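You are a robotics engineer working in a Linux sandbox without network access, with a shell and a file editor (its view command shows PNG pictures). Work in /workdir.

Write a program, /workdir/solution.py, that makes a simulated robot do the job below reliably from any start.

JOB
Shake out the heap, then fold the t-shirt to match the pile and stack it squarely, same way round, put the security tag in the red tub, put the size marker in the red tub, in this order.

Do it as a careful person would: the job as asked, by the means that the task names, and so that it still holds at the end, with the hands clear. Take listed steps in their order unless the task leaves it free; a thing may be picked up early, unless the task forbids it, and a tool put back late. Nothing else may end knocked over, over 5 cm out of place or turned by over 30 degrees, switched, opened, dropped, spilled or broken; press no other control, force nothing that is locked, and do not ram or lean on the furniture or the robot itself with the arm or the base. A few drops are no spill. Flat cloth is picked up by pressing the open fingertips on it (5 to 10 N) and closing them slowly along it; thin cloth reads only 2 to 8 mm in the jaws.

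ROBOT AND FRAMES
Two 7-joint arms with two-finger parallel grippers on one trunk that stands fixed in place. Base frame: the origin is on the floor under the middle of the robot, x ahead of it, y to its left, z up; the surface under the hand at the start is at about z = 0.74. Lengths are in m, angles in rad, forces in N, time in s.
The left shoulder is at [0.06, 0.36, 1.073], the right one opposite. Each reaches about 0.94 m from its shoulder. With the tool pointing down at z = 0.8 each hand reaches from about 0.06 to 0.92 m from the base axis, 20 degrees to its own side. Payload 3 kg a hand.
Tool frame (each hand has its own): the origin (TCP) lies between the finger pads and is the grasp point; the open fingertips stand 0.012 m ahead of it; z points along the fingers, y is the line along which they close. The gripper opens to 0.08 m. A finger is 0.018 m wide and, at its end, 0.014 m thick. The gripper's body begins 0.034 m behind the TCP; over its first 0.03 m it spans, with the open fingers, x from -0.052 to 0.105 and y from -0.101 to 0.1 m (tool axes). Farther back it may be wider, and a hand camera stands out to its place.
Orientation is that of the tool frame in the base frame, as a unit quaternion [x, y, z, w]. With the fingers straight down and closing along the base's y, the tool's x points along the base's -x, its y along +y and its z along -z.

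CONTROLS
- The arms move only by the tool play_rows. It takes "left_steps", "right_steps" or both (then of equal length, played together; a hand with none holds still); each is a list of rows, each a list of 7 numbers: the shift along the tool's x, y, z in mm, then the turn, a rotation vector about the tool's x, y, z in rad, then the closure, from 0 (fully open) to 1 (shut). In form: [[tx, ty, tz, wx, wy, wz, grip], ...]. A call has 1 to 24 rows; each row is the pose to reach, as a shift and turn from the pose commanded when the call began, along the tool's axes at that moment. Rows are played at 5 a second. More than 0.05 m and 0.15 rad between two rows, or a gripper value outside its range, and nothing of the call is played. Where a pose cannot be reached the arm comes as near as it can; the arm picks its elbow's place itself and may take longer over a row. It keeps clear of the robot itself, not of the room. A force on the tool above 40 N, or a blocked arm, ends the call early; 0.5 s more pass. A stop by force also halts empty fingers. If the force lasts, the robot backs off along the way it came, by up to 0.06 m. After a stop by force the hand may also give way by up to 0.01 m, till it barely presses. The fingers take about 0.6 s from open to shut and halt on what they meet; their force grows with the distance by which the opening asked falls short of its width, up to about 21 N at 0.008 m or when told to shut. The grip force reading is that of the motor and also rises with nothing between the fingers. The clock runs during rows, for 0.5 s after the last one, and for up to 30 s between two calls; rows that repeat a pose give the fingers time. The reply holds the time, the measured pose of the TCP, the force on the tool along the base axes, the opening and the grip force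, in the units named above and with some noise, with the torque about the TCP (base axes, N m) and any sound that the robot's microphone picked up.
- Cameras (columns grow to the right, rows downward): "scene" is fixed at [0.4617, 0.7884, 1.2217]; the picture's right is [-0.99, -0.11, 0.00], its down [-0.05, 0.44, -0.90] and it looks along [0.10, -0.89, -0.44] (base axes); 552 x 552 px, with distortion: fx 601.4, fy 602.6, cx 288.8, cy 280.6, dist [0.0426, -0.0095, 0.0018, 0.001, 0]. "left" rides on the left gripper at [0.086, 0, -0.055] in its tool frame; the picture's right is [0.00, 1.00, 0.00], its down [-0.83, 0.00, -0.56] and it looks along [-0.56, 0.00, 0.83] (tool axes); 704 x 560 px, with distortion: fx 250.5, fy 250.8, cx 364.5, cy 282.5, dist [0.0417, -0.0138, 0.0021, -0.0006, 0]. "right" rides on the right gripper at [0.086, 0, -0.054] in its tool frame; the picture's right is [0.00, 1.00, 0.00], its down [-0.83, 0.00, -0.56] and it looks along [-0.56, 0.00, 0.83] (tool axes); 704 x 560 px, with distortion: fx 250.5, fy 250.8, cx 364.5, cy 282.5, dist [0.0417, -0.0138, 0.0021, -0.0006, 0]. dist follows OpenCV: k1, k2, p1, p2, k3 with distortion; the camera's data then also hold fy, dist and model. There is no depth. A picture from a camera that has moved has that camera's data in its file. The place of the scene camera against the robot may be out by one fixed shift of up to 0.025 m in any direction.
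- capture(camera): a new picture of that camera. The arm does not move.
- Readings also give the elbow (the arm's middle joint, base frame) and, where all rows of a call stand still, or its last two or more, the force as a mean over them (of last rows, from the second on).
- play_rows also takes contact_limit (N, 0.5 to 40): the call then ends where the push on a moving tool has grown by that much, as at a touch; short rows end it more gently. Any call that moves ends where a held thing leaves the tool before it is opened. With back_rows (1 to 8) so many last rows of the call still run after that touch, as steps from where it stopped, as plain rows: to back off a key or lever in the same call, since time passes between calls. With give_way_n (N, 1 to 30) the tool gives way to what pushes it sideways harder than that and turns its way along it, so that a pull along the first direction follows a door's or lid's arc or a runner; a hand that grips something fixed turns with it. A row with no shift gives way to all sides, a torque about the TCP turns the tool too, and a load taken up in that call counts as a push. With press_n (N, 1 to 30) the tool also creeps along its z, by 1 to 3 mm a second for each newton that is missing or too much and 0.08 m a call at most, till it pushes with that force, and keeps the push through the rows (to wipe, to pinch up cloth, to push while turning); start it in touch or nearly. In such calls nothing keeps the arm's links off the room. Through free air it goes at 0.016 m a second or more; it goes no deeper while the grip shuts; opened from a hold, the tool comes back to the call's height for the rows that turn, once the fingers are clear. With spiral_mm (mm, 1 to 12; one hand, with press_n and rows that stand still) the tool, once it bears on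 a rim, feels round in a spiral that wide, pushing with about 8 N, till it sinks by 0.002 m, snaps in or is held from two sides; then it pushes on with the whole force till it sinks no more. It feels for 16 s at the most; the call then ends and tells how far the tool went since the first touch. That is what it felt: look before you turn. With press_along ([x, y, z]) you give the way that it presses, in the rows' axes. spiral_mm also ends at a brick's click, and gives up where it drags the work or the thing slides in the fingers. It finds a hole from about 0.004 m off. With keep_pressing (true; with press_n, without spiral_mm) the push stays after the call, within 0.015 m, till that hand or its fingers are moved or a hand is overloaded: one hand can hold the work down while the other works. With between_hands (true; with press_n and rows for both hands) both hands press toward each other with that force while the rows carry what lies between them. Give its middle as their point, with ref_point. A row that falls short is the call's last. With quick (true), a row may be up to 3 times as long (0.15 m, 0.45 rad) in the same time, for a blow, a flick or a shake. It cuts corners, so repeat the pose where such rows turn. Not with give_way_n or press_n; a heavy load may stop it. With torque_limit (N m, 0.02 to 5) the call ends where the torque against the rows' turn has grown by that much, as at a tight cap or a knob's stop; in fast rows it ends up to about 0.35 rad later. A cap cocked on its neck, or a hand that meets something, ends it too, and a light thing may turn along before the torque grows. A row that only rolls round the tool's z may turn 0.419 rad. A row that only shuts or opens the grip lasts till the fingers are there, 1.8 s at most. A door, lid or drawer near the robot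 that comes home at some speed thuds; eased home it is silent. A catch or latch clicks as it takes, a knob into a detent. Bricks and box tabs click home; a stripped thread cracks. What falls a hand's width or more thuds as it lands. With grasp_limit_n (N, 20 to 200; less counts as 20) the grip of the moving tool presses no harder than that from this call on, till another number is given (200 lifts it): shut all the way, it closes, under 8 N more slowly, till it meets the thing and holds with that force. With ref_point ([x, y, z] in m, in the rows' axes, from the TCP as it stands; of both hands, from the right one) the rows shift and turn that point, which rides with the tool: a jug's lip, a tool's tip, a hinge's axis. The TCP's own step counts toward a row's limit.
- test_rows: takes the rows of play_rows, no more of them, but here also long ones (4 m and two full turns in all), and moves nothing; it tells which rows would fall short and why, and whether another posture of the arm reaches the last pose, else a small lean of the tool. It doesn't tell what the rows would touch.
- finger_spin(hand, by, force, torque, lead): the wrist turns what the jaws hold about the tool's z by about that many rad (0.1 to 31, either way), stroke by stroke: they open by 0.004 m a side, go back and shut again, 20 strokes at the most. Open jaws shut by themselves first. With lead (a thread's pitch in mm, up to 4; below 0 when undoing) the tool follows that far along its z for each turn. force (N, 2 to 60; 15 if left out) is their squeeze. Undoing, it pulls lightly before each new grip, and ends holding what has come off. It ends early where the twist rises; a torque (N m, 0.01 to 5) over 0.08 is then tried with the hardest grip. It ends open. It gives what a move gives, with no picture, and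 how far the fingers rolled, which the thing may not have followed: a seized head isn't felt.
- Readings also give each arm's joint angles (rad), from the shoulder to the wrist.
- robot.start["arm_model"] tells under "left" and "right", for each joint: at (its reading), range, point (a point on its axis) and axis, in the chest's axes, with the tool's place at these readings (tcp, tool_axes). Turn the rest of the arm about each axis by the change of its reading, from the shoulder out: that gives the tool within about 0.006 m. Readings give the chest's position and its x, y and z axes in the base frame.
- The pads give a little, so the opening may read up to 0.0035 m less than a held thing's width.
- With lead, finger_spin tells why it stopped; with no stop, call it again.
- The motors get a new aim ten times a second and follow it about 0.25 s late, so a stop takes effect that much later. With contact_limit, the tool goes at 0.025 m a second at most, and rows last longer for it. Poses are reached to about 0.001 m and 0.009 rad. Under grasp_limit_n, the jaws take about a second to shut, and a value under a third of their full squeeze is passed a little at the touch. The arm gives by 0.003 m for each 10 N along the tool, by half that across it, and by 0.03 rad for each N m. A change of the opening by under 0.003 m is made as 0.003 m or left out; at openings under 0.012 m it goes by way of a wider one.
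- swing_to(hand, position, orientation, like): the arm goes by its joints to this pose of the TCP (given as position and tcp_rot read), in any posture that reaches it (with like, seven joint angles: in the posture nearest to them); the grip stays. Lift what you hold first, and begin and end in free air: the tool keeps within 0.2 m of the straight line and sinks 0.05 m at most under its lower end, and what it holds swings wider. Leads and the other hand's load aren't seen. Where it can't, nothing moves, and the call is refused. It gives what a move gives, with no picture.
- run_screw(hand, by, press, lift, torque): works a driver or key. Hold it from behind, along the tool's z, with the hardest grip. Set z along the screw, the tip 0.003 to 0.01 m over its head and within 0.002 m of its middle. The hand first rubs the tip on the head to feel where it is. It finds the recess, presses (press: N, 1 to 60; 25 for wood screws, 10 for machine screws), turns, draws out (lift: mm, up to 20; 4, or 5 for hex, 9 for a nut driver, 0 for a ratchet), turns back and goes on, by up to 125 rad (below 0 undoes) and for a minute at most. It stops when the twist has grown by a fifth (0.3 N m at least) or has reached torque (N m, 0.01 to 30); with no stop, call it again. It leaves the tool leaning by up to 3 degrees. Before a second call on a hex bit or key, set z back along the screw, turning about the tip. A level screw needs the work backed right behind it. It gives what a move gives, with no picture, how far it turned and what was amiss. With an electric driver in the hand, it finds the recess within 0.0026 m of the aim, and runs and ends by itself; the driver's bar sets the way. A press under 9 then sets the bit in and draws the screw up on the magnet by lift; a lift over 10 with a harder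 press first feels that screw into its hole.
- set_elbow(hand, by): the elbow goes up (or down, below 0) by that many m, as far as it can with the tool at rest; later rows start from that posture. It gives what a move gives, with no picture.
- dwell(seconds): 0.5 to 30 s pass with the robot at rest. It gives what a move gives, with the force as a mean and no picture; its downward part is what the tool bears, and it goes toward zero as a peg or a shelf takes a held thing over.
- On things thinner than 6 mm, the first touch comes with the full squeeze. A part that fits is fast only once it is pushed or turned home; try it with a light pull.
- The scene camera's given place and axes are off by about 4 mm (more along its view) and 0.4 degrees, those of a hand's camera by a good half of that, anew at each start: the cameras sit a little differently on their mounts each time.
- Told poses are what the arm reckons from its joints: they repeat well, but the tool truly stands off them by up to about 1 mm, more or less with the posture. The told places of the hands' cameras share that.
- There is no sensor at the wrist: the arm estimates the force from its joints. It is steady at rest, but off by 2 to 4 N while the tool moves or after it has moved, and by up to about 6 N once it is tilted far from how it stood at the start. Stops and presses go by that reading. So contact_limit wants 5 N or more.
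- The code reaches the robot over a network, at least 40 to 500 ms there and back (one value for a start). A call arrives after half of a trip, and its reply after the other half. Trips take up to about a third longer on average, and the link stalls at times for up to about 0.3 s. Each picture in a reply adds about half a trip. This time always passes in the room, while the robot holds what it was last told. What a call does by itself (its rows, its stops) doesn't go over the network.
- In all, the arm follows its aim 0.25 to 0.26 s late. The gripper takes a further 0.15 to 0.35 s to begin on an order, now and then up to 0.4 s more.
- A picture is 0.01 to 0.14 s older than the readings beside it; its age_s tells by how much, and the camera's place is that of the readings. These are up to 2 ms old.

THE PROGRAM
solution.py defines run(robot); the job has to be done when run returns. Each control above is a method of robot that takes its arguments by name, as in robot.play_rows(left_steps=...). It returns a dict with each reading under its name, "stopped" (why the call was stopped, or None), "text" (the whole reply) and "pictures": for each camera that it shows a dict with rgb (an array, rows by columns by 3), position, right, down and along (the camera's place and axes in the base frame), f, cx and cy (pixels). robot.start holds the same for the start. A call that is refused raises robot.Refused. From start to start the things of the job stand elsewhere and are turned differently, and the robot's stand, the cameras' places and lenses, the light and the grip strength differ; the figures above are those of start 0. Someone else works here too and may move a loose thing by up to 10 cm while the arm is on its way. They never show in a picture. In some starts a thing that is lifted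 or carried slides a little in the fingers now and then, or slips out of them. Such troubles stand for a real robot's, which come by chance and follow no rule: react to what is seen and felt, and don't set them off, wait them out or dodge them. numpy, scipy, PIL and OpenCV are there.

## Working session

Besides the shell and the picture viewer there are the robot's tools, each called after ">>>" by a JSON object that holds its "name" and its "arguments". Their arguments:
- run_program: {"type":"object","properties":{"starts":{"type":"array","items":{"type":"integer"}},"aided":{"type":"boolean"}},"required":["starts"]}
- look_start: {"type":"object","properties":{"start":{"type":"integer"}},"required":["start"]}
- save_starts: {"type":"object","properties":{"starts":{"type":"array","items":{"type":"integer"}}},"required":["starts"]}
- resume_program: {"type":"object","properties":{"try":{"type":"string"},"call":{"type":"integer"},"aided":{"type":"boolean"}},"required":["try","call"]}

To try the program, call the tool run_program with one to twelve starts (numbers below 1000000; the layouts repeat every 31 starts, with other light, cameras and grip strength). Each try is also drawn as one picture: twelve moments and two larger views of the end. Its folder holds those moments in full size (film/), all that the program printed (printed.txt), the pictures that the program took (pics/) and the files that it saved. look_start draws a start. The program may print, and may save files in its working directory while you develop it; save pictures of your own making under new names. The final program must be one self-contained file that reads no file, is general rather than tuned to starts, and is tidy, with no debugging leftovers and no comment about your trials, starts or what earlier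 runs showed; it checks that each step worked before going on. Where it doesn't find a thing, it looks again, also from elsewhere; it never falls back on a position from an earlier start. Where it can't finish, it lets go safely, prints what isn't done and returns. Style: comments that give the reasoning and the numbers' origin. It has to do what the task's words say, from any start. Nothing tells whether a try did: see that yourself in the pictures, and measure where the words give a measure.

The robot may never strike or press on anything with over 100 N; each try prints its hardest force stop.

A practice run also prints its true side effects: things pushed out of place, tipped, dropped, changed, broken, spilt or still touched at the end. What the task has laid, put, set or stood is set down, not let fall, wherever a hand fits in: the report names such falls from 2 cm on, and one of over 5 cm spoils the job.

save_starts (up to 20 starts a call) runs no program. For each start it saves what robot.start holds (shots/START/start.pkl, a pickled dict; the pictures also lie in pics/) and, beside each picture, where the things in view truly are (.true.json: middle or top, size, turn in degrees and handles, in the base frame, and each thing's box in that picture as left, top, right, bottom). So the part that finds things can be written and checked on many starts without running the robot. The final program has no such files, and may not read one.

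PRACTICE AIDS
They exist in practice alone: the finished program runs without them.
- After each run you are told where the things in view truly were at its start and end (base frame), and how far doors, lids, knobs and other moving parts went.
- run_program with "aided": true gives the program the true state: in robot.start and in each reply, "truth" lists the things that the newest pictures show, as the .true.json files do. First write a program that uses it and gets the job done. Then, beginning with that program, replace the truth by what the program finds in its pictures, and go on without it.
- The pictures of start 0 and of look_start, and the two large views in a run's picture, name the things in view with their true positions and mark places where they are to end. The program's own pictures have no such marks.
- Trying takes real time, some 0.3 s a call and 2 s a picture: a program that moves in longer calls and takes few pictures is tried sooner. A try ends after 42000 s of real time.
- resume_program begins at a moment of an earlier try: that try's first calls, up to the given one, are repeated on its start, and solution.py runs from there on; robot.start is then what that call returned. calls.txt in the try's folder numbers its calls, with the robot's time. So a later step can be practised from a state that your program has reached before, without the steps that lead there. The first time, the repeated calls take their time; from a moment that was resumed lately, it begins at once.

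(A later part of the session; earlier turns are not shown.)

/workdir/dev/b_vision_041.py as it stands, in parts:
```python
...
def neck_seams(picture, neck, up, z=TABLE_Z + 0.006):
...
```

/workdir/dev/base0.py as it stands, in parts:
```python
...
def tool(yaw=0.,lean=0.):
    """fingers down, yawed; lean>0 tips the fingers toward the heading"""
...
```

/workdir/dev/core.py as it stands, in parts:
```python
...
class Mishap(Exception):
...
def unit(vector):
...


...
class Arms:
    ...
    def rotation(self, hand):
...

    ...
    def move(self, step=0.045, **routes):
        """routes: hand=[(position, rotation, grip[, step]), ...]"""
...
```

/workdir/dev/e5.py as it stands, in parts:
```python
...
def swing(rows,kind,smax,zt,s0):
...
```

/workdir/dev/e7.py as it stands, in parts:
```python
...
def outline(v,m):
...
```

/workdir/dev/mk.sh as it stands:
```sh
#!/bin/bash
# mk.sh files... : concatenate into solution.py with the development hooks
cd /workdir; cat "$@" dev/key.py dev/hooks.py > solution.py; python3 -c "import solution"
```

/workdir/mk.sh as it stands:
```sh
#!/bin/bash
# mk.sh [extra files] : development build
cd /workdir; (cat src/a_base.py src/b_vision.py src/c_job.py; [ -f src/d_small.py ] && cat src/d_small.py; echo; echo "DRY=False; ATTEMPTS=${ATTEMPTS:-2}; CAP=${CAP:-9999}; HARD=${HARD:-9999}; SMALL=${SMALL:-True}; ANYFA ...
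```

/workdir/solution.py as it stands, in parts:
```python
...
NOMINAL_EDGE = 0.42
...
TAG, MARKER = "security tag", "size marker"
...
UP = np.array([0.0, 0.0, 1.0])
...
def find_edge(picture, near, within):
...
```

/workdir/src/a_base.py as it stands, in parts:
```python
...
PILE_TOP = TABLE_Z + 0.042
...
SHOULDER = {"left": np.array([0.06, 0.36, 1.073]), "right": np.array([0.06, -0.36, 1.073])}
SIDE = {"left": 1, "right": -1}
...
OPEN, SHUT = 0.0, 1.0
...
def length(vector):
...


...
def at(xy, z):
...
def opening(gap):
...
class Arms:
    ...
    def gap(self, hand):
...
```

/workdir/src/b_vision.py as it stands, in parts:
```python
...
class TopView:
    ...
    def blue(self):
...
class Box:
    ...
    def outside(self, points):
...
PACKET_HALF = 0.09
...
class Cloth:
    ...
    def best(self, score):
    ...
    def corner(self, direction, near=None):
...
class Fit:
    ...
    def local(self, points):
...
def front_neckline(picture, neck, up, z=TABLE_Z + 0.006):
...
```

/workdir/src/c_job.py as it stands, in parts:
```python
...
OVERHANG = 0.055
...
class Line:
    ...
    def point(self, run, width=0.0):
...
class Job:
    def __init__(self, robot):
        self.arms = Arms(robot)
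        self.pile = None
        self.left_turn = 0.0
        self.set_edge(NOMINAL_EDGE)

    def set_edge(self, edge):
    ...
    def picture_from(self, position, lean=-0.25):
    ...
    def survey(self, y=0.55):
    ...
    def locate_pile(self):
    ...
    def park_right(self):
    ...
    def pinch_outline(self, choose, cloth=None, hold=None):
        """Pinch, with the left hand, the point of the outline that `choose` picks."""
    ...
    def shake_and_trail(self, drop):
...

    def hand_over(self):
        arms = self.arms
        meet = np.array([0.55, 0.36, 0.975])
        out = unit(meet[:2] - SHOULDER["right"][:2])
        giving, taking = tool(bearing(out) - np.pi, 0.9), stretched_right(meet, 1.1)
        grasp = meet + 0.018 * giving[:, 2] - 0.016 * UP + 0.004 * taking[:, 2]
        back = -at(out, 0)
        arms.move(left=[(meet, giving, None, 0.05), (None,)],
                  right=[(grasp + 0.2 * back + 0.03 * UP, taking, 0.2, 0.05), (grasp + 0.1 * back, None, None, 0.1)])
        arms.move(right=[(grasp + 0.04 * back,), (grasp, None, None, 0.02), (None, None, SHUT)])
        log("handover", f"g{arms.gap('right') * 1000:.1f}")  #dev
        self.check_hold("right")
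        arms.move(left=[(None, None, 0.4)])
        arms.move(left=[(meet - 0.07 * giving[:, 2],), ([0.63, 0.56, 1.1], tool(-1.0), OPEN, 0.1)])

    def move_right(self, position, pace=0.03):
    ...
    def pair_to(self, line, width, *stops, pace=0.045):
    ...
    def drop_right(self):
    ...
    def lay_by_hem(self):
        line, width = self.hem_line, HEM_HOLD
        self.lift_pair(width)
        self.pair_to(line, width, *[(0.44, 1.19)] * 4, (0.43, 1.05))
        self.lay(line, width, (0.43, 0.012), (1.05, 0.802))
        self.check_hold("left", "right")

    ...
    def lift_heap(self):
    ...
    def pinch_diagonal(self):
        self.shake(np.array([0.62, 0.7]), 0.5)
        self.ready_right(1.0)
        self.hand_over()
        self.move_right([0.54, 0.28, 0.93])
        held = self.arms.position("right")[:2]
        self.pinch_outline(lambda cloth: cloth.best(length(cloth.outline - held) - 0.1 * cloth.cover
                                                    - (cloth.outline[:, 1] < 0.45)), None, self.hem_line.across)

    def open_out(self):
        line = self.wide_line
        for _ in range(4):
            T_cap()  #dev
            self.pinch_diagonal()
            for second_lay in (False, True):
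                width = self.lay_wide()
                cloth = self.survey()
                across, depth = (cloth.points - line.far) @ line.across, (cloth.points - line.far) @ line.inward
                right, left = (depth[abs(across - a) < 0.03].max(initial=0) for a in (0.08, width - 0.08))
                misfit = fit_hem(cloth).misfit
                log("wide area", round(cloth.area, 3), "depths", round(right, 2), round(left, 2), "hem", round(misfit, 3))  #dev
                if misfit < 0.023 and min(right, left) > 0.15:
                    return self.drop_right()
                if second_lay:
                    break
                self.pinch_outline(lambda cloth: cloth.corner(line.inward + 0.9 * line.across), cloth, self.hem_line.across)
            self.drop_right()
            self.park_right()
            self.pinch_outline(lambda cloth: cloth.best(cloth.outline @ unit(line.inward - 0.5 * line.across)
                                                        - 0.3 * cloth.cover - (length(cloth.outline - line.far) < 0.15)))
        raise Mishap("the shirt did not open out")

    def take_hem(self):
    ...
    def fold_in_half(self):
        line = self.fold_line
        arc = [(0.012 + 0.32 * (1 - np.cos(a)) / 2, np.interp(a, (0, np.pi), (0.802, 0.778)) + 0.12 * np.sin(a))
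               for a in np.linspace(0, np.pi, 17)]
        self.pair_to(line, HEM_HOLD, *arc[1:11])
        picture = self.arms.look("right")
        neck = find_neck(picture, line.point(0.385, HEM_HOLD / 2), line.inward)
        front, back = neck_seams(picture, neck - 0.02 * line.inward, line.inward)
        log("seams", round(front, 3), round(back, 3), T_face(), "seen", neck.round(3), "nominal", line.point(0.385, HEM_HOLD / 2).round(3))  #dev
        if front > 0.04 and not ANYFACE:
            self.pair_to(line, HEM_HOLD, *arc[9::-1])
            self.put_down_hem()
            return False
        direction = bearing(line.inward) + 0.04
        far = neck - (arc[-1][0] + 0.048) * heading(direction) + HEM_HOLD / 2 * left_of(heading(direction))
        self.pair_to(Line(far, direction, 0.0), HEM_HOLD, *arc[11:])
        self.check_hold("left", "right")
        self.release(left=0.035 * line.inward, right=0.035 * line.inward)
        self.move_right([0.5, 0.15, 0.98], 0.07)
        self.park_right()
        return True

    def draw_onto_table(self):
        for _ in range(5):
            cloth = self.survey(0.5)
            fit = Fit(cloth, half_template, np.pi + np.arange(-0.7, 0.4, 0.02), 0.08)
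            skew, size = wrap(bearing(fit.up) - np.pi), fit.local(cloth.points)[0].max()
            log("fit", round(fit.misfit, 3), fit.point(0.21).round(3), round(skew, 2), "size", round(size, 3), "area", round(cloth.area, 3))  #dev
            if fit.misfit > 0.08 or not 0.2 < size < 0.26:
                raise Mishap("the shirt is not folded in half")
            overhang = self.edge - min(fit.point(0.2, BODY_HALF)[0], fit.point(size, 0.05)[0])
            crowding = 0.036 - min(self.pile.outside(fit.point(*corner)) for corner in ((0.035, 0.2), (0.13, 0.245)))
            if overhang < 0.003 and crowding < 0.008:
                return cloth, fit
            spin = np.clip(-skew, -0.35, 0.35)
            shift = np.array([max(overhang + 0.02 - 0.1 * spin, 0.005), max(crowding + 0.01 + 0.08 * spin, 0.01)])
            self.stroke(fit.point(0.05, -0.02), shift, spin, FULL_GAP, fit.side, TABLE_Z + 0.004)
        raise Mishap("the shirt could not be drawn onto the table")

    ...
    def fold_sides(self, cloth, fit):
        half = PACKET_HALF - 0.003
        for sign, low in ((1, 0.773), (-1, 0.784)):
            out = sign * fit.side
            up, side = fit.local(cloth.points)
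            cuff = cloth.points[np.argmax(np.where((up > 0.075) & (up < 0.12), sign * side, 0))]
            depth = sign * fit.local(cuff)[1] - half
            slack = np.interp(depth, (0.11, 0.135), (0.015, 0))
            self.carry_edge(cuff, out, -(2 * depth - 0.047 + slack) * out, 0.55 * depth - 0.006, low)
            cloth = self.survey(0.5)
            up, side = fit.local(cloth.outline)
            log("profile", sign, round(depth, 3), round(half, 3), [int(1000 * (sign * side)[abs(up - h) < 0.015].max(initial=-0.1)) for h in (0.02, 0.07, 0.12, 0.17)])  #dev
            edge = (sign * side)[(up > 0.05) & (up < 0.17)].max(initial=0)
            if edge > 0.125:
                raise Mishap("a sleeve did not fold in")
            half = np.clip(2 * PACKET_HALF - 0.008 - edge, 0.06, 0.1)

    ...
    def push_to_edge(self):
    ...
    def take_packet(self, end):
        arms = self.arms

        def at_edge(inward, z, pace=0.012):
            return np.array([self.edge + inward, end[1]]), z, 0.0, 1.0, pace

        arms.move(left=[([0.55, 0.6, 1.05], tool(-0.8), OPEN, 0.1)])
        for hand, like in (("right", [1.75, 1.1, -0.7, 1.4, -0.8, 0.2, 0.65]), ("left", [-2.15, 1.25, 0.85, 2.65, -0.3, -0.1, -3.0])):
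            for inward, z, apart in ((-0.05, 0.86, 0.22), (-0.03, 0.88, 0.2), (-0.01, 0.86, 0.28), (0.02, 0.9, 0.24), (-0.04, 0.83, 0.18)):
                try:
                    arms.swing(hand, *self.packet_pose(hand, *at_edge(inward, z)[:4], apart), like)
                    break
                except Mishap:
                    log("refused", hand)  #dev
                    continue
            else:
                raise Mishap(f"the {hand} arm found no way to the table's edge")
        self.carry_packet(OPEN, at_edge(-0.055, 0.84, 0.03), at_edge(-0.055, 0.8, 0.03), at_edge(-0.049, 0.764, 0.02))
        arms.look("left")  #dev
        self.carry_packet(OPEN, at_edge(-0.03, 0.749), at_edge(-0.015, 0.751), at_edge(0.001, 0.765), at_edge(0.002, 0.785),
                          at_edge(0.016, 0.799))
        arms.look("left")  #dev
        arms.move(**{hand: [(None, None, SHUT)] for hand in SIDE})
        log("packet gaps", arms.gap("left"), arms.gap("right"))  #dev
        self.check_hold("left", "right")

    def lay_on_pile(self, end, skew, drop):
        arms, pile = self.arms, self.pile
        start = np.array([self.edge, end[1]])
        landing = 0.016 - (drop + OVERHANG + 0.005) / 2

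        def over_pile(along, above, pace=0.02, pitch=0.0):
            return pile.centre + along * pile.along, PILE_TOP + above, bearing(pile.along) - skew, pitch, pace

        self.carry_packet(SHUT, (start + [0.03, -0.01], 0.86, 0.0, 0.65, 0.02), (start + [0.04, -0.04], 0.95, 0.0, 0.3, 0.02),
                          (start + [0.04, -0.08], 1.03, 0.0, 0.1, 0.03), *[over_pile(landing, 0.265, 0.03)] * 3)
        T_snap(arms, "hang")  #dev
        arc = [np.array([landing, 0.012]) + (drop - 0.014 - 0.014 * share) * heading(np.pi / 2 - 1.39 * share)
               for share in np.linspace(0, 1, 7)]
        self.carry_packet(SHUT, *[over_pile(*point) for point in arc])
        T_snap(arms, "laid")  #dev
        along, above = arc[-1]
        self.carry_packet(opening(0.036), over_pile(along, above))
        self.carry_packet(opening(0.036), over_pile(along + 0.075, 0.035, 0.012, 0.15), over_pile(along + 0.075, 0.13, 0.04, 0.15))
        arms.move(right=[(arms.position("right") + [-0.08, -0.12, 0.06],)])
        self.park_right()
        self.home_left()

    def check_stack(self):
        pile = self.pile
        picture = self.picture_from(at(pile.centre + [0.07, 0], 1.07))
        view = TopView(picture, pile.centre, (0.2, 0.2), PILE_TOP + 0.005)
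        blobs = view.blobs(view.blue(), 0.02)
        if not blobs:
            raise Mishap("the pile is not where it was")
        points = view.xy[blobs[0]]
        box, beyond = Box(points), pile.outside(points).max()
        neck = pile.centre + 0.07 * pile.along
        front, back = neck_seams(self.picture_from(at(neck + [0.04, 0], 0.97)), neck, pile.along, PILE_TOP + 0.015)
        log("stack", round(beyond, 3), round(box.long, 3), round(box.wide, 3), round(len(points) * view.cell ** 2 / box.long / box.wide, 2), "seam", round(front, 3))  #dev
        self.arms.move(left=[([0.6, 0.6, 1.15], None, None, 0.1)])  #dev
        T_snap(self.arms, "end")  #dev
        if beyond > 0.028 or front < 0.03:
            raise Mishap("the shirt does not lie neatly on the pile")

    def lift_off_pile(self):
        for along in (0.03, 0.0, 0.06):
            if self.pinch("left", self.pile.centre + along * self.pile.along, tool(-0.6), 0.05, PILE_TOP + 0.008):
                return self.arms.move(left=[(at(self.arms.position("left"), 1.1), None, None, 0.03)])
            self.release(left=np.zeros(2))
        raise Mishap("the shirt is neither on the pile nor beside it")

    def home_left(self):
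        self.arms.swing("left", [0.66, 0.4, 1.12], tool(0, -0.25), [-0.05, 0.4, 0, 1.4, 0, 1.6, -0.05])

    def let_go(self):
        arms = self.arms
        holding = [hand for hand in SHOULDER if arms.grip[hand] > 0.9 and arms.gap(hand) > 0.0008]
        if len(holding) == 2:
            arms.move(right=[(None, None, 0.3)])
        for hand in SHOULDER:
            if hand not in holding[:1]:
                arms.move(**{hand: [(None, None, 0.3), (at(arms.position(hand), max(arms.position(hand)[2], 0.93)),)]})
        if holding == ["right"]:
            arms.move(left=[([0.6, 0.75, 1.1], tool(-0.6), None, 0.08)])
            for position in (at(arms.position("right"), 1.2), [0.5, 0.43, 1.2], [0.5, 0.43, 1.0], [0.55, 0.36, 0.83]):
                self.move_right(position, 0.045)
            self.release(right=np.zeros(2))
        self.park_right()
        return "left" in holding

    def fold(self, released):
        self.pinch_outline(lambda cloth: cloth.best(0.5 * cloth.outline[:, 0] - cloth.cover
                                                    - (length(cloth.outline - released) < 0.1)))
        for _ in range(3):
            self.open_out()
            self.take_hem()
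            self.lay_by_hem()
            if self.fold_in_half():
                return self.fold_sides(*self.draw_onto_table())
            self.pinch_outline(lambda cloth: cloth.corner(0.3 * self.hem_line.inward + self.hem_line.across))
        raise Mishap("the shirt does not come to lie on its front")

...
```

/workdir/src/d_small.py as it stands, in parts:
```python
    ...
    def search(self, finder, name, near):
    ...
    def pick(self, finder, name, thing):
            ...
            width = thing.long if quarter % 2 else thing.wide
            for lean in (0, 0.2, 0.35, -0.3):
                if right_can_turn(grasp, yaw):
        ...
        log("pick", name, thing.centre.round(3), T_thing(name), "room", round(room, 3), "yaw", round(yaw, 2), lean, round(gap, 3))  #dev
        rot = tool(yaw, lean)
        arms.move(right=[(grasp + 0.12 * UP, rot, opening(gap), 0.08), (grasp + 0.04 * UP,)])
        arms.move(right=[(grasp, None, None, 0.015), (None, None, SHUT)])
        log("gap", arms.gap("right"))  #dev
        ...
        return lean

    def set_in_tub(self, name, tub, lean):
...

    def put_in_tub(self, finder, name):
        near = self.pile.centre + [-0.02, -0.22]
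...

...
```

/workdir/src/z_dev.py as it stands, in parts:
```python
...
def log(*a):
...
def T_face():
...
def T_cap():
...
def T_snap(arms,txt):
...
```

View /workdir/dev/o.png

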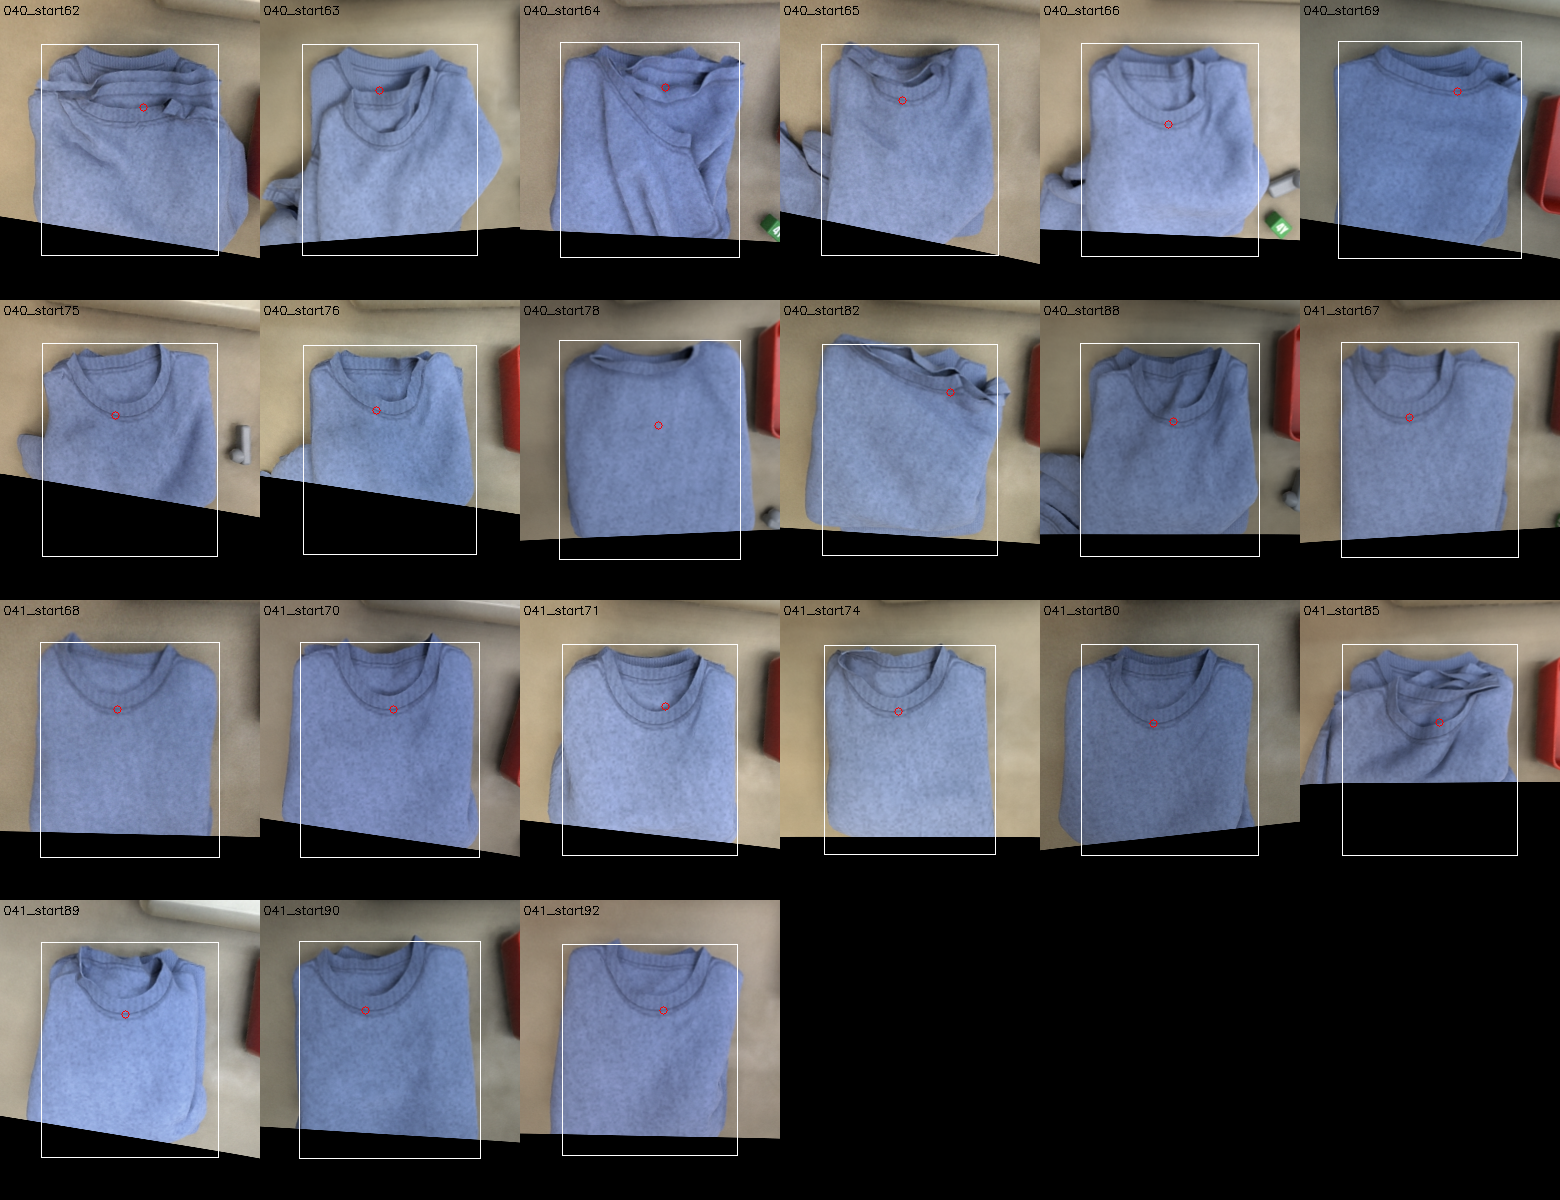

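```bash
cd /workdir && python3 - <<'E'
s=open('src/c_job.py').read()
def rep(a,b):
    global s
    assert s.count(a)==1,(s.count(a),a)
    s=s.replace(a,b)
# 1 fallback
rep('''        line = self.wide_line
        for _ in range(4):
            T_cap()  #dev''','''        line = self.wide_line

        def near_left(cloth):
            return cloth.corner(line.inward + 0.9 * line.across)

        for attempt in range(5):
            T_cap()  #dev''')
rep('''                if second_lay:
                    break
                self.pinch_outline(lambda cloth: cloth.corner(line.inward + 0.9 * line.across), cloth, self.hem_line.across)
            self.drop_right()
            self.park_right()
            self.pinch_outline(lambda cloth: cloth.best(cloth.outline @ unit(line.inward - 0.5 * line.across)
                                                        - 0.3 * cloth.cover - (length(cloth.outline - line.far) < 0.15)))
''','''                if not second_lay:
                    self.pinch_outline(near_left, cloth, self.hem_line.across)
            self.drop_right()
            self.park_right()
            self.pinch_outline(near_left)
            if attempt % 2 == 0:
                self.pinch_far_end(self.shake_and_trail(0.49))
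''')
rep('''    def hand_over(self):''','''    def pinch_far_end(self, released):
        self.pinch_outline(lambda cloth: cloth.best(length(cloth.outline - released) - 0.15 * cloth.cover))

    def hand_over(self):''')
# 2 hem
rep("front, back = neck_seams(picture, neck - 0.02 * line.inward, line.inward)","front, _ = front_neckline(picture, neck - 0.02 * line.inward, line.inward)")
rep('round(front, 3), round(back, 3), T_face()','round(float(front), 3), T_face()')
rep("(arc[-1][0] + 0.048)","(arc[-1][0] + 0.058)")
# 3 regrasp
rep('''        log("packet gaps", arms.gap("left"), arms.gap("right"))  #dev
''','''        log("packet gaps", arms.gap("left"), arms.gap("right"))  #dev
        for hand in SIDE:
            if arms.gap(hand) < 0.0055:
                deeper = arms.position(hand) + 0.012 * arms.rotation(hand)[:, 2]
                arms.move(**{hand: [(None, None, opening(0.04))]})
                arms.move(**{hand: [(deeper, None, None, 0.006), (None, None, SHUT)]})
                log("again", hand, arms.gap(hand))  #dev
''')
# 4 collar
rep('''        half = PACKET_HALF - 0.003
        for sign''','''        up, side = fit.local(cloth.points)
        tips = [side[np.argmax(np.where(abs(sign * side - 0.055) < 0.035, up + 0.15 * sign * side, 0))] for sign in (1, -1)]
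        fit.hem = fit.point(0, np.clip(np.mean(tips), -0.015, 0.015))
        half = PACKET_HALF - 0.009
        for sign''')
rep("            half = np.clip(2 * PACKET_HALF - 0.008 - edge, 0.06, 0.1)","            half -= np.clip(0.7 * (edge - PACKET_HALF), -0.02, 0.02)")
rep("not 0.2 < size < 0.26","not 0.2 < size < 0.256")
# 5 landing
rep("landing = 0.016 - (drop + OVERHANG + 0.005) / 2","landing = 0.02 - (drop + OVERHANG) / 2")
rep("return pile.centre + along * pile.along, PILE_TOP","return pile.centre + along * pile.along - 0.005 * pile.across, PILE_TOP")
# 6 check
a=s.index('    def check_stack'); b=s.index('    def lift_off_pile')
s=s[:a]+'''    def check_stack(self):
        pile = self.pile
        view = TopView(self.picture_from(at(pile.centre + [0.07, 0], 1.07)), pile.centre, (0.2, 0.2), PILE_TOP + 0.005)
        blobs = view.blobs(view.blue(), 0.02)
        if not blobs:
            raise Mishap("the pile is not where it was")
        points = view.xy[blobs[0]]
        box, beyond = Box(points), pile.outside(points).max()
        fill = len(points) * view.cell ** 2 / (box.long * box.wide)
        neck = pile.centre + 0.07 * pile.along
        front, seam = front_neckline(self.picture_from(at(neck + [0.04, 0], 0.97)), neck, pile.along, PILE_TOP + 0.025)
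        astray = seam - (pile.centre + 0.042 * pile.along)
        log("stack", round(beyond, 3), round(box.long, 3), round(box.wide, 3), round(fill, 2), "seam", round(float(front), 3), np.round([astray @ pile.along, astray @ pile.across], 3))  #dev
        self.arms.move(left=[([0.6, 0.6, 1.15], None, None, 0.1)])
        T_snap(self.arms, "end")  #dev
        if beyond > 0.033 or fill < 0.85:
            raise Mishap("the shirt does not lie squarely on the pile")
        if front < 0.045 or max(abs(astray @ pile.along), abs(astray @ pile.across)) > 0.027:
            raise Mishap("the collar does not show in the middle on top")

'''+s[b:]
a=s.index('    def fold(self, released)')
s=s[:a]+'''    def fold(self):
        for _ in range(3):
            self.open_out()
            self.take_hem()
            self.lay_by_hem()
            if self.fold_in_half():
                return self.fold_sides(*self.draw_onto_table())
            self.pinch_outline(lambda cloth: cloth.corner(0.3 * self.hem_line.inward + self.hem_line.across))
        raise Mishap("the shirt does not come to lie on its front")

    def stack(self):
        self.locate_pile()
        end, skew, drop = self.push_to_edge()
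        self.take_packet(end)
        self.lay_on_pile(end, skew, drop)

    def shake_out_heap(self):
        self.lift_heap()
        released = self.shake_and_trail(0.36)
        self.pinch_outline(lambda cloth: cloth.best(0.5 * cloth.outline[:, 0] - cloth.cover
                                                    - (length(cloth.outline - released) < 0.1)))

    def shake_out_again(self):
        try:
            cloth = self.survey(0.45)
        except Mishap:
            cloth = None
        if cloth and cloth.area > 0.02:
            self.pinch_outline(lambda cloth: cloth.best(0.3 * cloth.outline[:, 0] - cloth.cover), cloth)
        else:
            self.lift_off_pile()
        self.pinch_far_end(self.shake_and_trail(0.49))

    def fold_and_stack(self):
        for attempt in range(ATTEMPTS):
            try:
                if attempt == 0:
                    self.shake_out_heap()
                else:
                    self.let_go()
                    self.shake_out_again()
                self.fold()
                self.stack()
                self.check_stack()
                T_force(attempt)  #dev
                return
            except Mishap as mishap:
                log("MISHAP", mishap)  #dev
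                if attempt == ATTEMPTS - 1:
                    raise
'''
a=s.index('    def let_go'); b=s.index('    def fold(self')
s=s[:a]+'''    def let_go(self):
        arms = self.arms
        holding = [hand for hand in SHOULDER if arms.grip[hand] > 0.9 and arms.gap(hand) > 0.0008][:1]
        for hand in SHOULDER:
            if hand not in holding:
                here, back = arms.position(hand), -0.04 * arms.rotation(hand)[:, 2]
                arms.move(**{hand: [(None, None, 0.3)]})
                if here[2] < 0.93:
                    arms.move(**{hand: [(here + back, None, None, 0.02), (at(here + back, 0.95),)]})
        if holding == ["right"]:
            arms.move(left=[([0.6, 0.75, 1.1], tool(-0.6), None, 0.08)])
            for position in (at(arms.position("right"), 1.2), [0.5, 0.43, 1.2], [0.5, 0.43, 1.0], [0.55, 0.36, 0.81]):
                self.move_right(position, 0.045)
            self.drop_right()
        self.park_right()
        if holding == ["left"]:
            self.shake_and_trail(0.49)
            arms.move(left=[(at(arms.position("left"), 0.9),)])
        self.home_left()

'''+s[b:]
open('src/c_job.py','w').write(s)
E
grep -n "def T_cap" -A2 src/z_dev.py; grep -h -E "pick|place|gap " runs/041_start{67,68,74}/log.txt | cut -c1-200
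```

```text
26:def T_cap():
27-    if _NOW['t']>CAP: raise RuntimeError('cap')
28-def T_snap(arms,txt):
[ 279.2s c123 r3053] pick security tag [ 0.494 -0.197] ([0.492, -0.201, 0.749], 15.0) room 0.006 yaw 3.14 0 0.043
[ 285.8s c125 r3057] gap 0.0211
[ 289.7s c127 r3061] place [ 0.623 -0.143  0.765] tub [ 0.637 -0.145] 0.128 0.108 ([0.634, -0.145, 0.762], -100.0) room 0.03 1.4
[ 305.6s c140 r3074] pick size marker [ 0.469 -0.094] ([0.466, -0.094, 0.75], 159.0) room 0.006 yaw 1.21 0 0.042
[ 310.4s c142 r3076] gap 0.0193
[ 312.7s c144 r3079] place [ 0.664 -0.15   0.765] tub [ 0.637 -0.145] 0.128 0.109 ([0.634, -0.145, 0.762], -100.0) room 0.03 2.97
[ 233.1s c119 r2001] pick security tag [ 0.551 -0.163] ([0.549, -0.163, 0.749], -23.0) room 0.006 yaw 2.68 0 0.043
[ 238.9s c121 r2005] gap 0.0211
[ 242.3s c123 r2009] place [ 0.659 -0.163  0.765] tub [ 0.673 -0.163] 0.13 0.108 ([0.67, -0.162, 0.762], -91.0) room 0.03 3.14
[ 258.4s c136 r2024] pick size marker [ 0.488 -0.133] ([0.485, -0.132, 0.75], -147.0) room 0.002 yaw 0.56 0.35 0.043
[ 262.9s c138 r2027] gap 0.0196
[ 265.5s c140 r2031] place [ 0.7   -0.163  0.772] tub [ 0.672 -0.163] 0.128 0.108 ([0.67, -0.162, 0.762], -91.0) room 0.027 3.14
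[ 221.9s c112 r1944] pick security tag [ 0.479 -0.128] ([0.481, -0.128, 0.749], -18.0) room 0.008 yaw -0.32 0 0.044
[ 226.2s c114 r1947] gap 0.0116
[ 228.7s c116 r1951] place [ 0.627 -0.153  0.765] tub [ 0.64 -0.15] 0.131 0.111 ([0.643, -0.15, 0.762], -79.0) room 0.03 3.32
[ 245.9s c129 r1968] pick size marker [ 0.527 -0.204] ([0.529, -0.204, 0.75], -53.0) room 0.006 yaw 0.66 0 0.043
[ 249.9s c131 r1971] gap 0.0194
[ 252.2s c133 r1974] place [ 0.668 -0.145  0.765] tub [ 0.641 -0.15 ] 0.131 0.111 ([0.643, -0.15, 0.762], -79.0) room 0.03 3.32
```

```bash
cd /workdir && python3 - <<'E'
s=open('src/c_job.py').read()
def rep(a,b):
    global s
    assert s.count(a)==1,(s.count(a),a)
    s=s.replace(a,b)
rep("    def check_stack(self):","    def stack_flaw(self):")
rep('''            raise Mishap("the pile is not where it was")''','''            return "the pile is not where it was"''')
rep('''            raise Mishap("the shirt does not lie squarely on the pile")''','''            return "the shirt does not lie squarely on the pile"''')
rep('''            raise Mishap("the collar does not show in the middle on top")''','''            return "the collar does not show in the middle on top"
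        return None''')
a=s.index('    def fold_and_stack')
s=s[:a]+'''    def fold_and_stack(self):
        self.park_right()
        self.locate_pile()
        self.set_edge(find_edge(self.picture_from(np.array([0.56, 0.3, 1.05])), NOMINAL_EDGE + 0.02, 0.06))
        log("edge", self.edge)  #dev
        for attempt in range(1, ATTEMPTS + 1):
            try:
                if attempt == 1:
                    self.shake_out_heap()
                else:
                    self.let_go()
                    self.shake_out_again()
                self.fold()
                self.stack()
                flaw = self.stack_flaw()
                T_force("checked")  #dev
            except Mishap as mishap:
                log("MISHAP", mishap)  #dev
                if attempt == ATTEMPTS:
                    raise
            else:
                log("flaw", flaw)  #dev
                if flaw is None:
                    return
        print(f"Not done as asked: {flaw}.")

'''
rep('''        self.move_right([0.54, 0.28, 0.93])
''','''        self.move_right([0.54, 0.28, 0.93])
        T_force("right")  #dev
''')
rep('''        self.pair_to(line, width, *[(0.44, 1.19)] * 4, (0.43, 1.05))
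''','''        self.pair_to(line, width, *[(0.44, 1.19)] * 4, (0.43, 1.05))
        T_force("both")  #dev
''')
rep('''        self.take_packet(end)
''','''        self.take_packet(end)
        T_force("packet")  #dev
''')
rep('''        self.left_turn = 0.0
        self.set_edge''','''        self.left_turn = 0.0
        self.picked_at = None
        self.set_edge''')
open('src/c_job.py','w').write(s)

s=open('src/d_small.py').read()
rep('''        rot = tool(yaw, lean)
        arms.move(right=[(grasp + 0.12''','''        rot = tool(yaw, lean)
        self.picked_at = grasp, rot, opening(gap)
        arms.move(right=[(grasp + 0.12''')
a=s.index('    def put_in_tub')
s=s[:a]+'''    def put_back(self):
        arms = self.arms
        if arms.grip["right"] == SHUT:
            grasp, rot, grip = self.picked_at
            if arms.gap("right") > 0.006:
                arms.move(right=[(at(arms.position("right"), 0.9),), (grasp + 0.14 * UP, rot), (grasp + 0.04 * UP,),
                                 (grasp + 0.002 * UP, None, None, 0.015)])
            arms.move(right=[(None, None, grip)])
        arms.move(right=[(at(arms.position("right"), 0.93),)])

    def put_in_tub(self, finder, name):
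        near = self.pile.centre + [-0.02, -0.22]
        trouble = Mishap(f"the {name} does not stay in the tub")
        for tries_left in range(5, -1, -1):
            try:
                thing, _ = self.search(finder, name, near)
                tub, _ = self.search(find_tub, "red tub", near)
                if tub.outside(thing.centre) < -0.005:
                    return
                if tries_left:
                    self.set_in_tub(name, tub, self.pick(finder, name, thing))
                    near = tub.centre
            except Mishap as mishap:
                log("MISHAP", mishap)  #dev
                trouble = mishap
                self.put_back()
        raise trouble


def run(robot):
    job = Job(robot)
    steps = {"shake out, fold and stack the t-shirt": job.fold_and_stack,
             f"put the {TAG} in the red tub": lambda: job.put_in_tub(find_tag, TAG),
             f"put the {MARKER} in the red tub": lambda: job.put_in_tub(find_marker, MARKER)}
    try:
        for name in list(steps):
            steps[name]()
            del steps[name]
    except Mishap as mishap:
        print(f"Stopped because {mishap}. Not done: {'; '.join(steps)}.")
    try:
        job.let_go()
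    except Mishap as mishap:
        print(f"The hands could not be withdrawn: {mishap}.")
'''
open('src/d_small.py','w').write(s)
s=open('src/z_dev.py').read()
rep("def T_cap():","""def T_force(what):
    if VARS.get(_NOW.get('start'))==what:
        del VARS[_NOW['start']]; raise Mishap('forced '+what)
def T_cap():""")
open('src/z_dev.py','w').write(s)
E
cp src/c_job.py dev/c_job_042.py
ATTEMPTS=2 CAP=480 HARD=620 VARS="[(1,'checked'),(3,'both'),(11,'right'),(14,'packet')]" ./mk.sh; grep -n "neck_seams\|check_stack\|pick_up_again" solution.py
```

```text
(no output)
```

```bash
cd /workdir && python3 - <<'E'
s=open('src/c_job.py').read()
a=s.index('    def let_go'); b=s.index('    def fold(self')
s=s[:a]+'''    def let_go(self):
        arms = self.arms
        holder = next((hand for hand in SIDE if arms.grip[hand] == SHUT and arms.gap(hand) > 0.0008), None)
        arms.move(**{hand: [(None, None, min(arms.grip[hand], 0.5))] for hand in SIDE if hand != holder})
        backs = {hand: arms.position(hand) - 0.04 * arms.rotation(hand)[:, 2] for hand in SIDE}
        arms.move(**{hand: [(back, None, None, 0.02), (at(back, max(back[2], 0.95)),)] for hand, back in backs.items()})
        if holder == "right":
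            self.home_left(0.75)
            for position in (at(arms.position("right"), 1.2), [0.5, 0.43, 1.2], [0.5, 0.43, 1.0], [0.55, 0.36, 0.81]):
                self.move_right(position, 0.045)
            self.drop_right()
        self.park_right()
        self.home_left()
        if holder == "left":
            arms.move(left=[(at(self.shake_and_trail(0.49), 0.9),)])

'''+s[b:]
a=s.index('    def home_left'); b=s.index('    def let_go')
s=s[:a]+'''    def home_left(self, y=0.4):
        self.arms.swing("left", [0.6, y, 1.12], tool(0, -0.25), [-0.05, 0.4, 0, 1.4, 0, 1.6, -0.05])

'''+s[b:]
open('src/c_job.py','w').write(s)
E
cp src/c_job.py dev/c_job_042.py
ATTEMPTS=2 CAP=480 HARD=620 VARS="[(1,'checked'),(3,'both'),(11,'right'),(14,'packet')]" ./mk.sh
```

```text
(no output)
```

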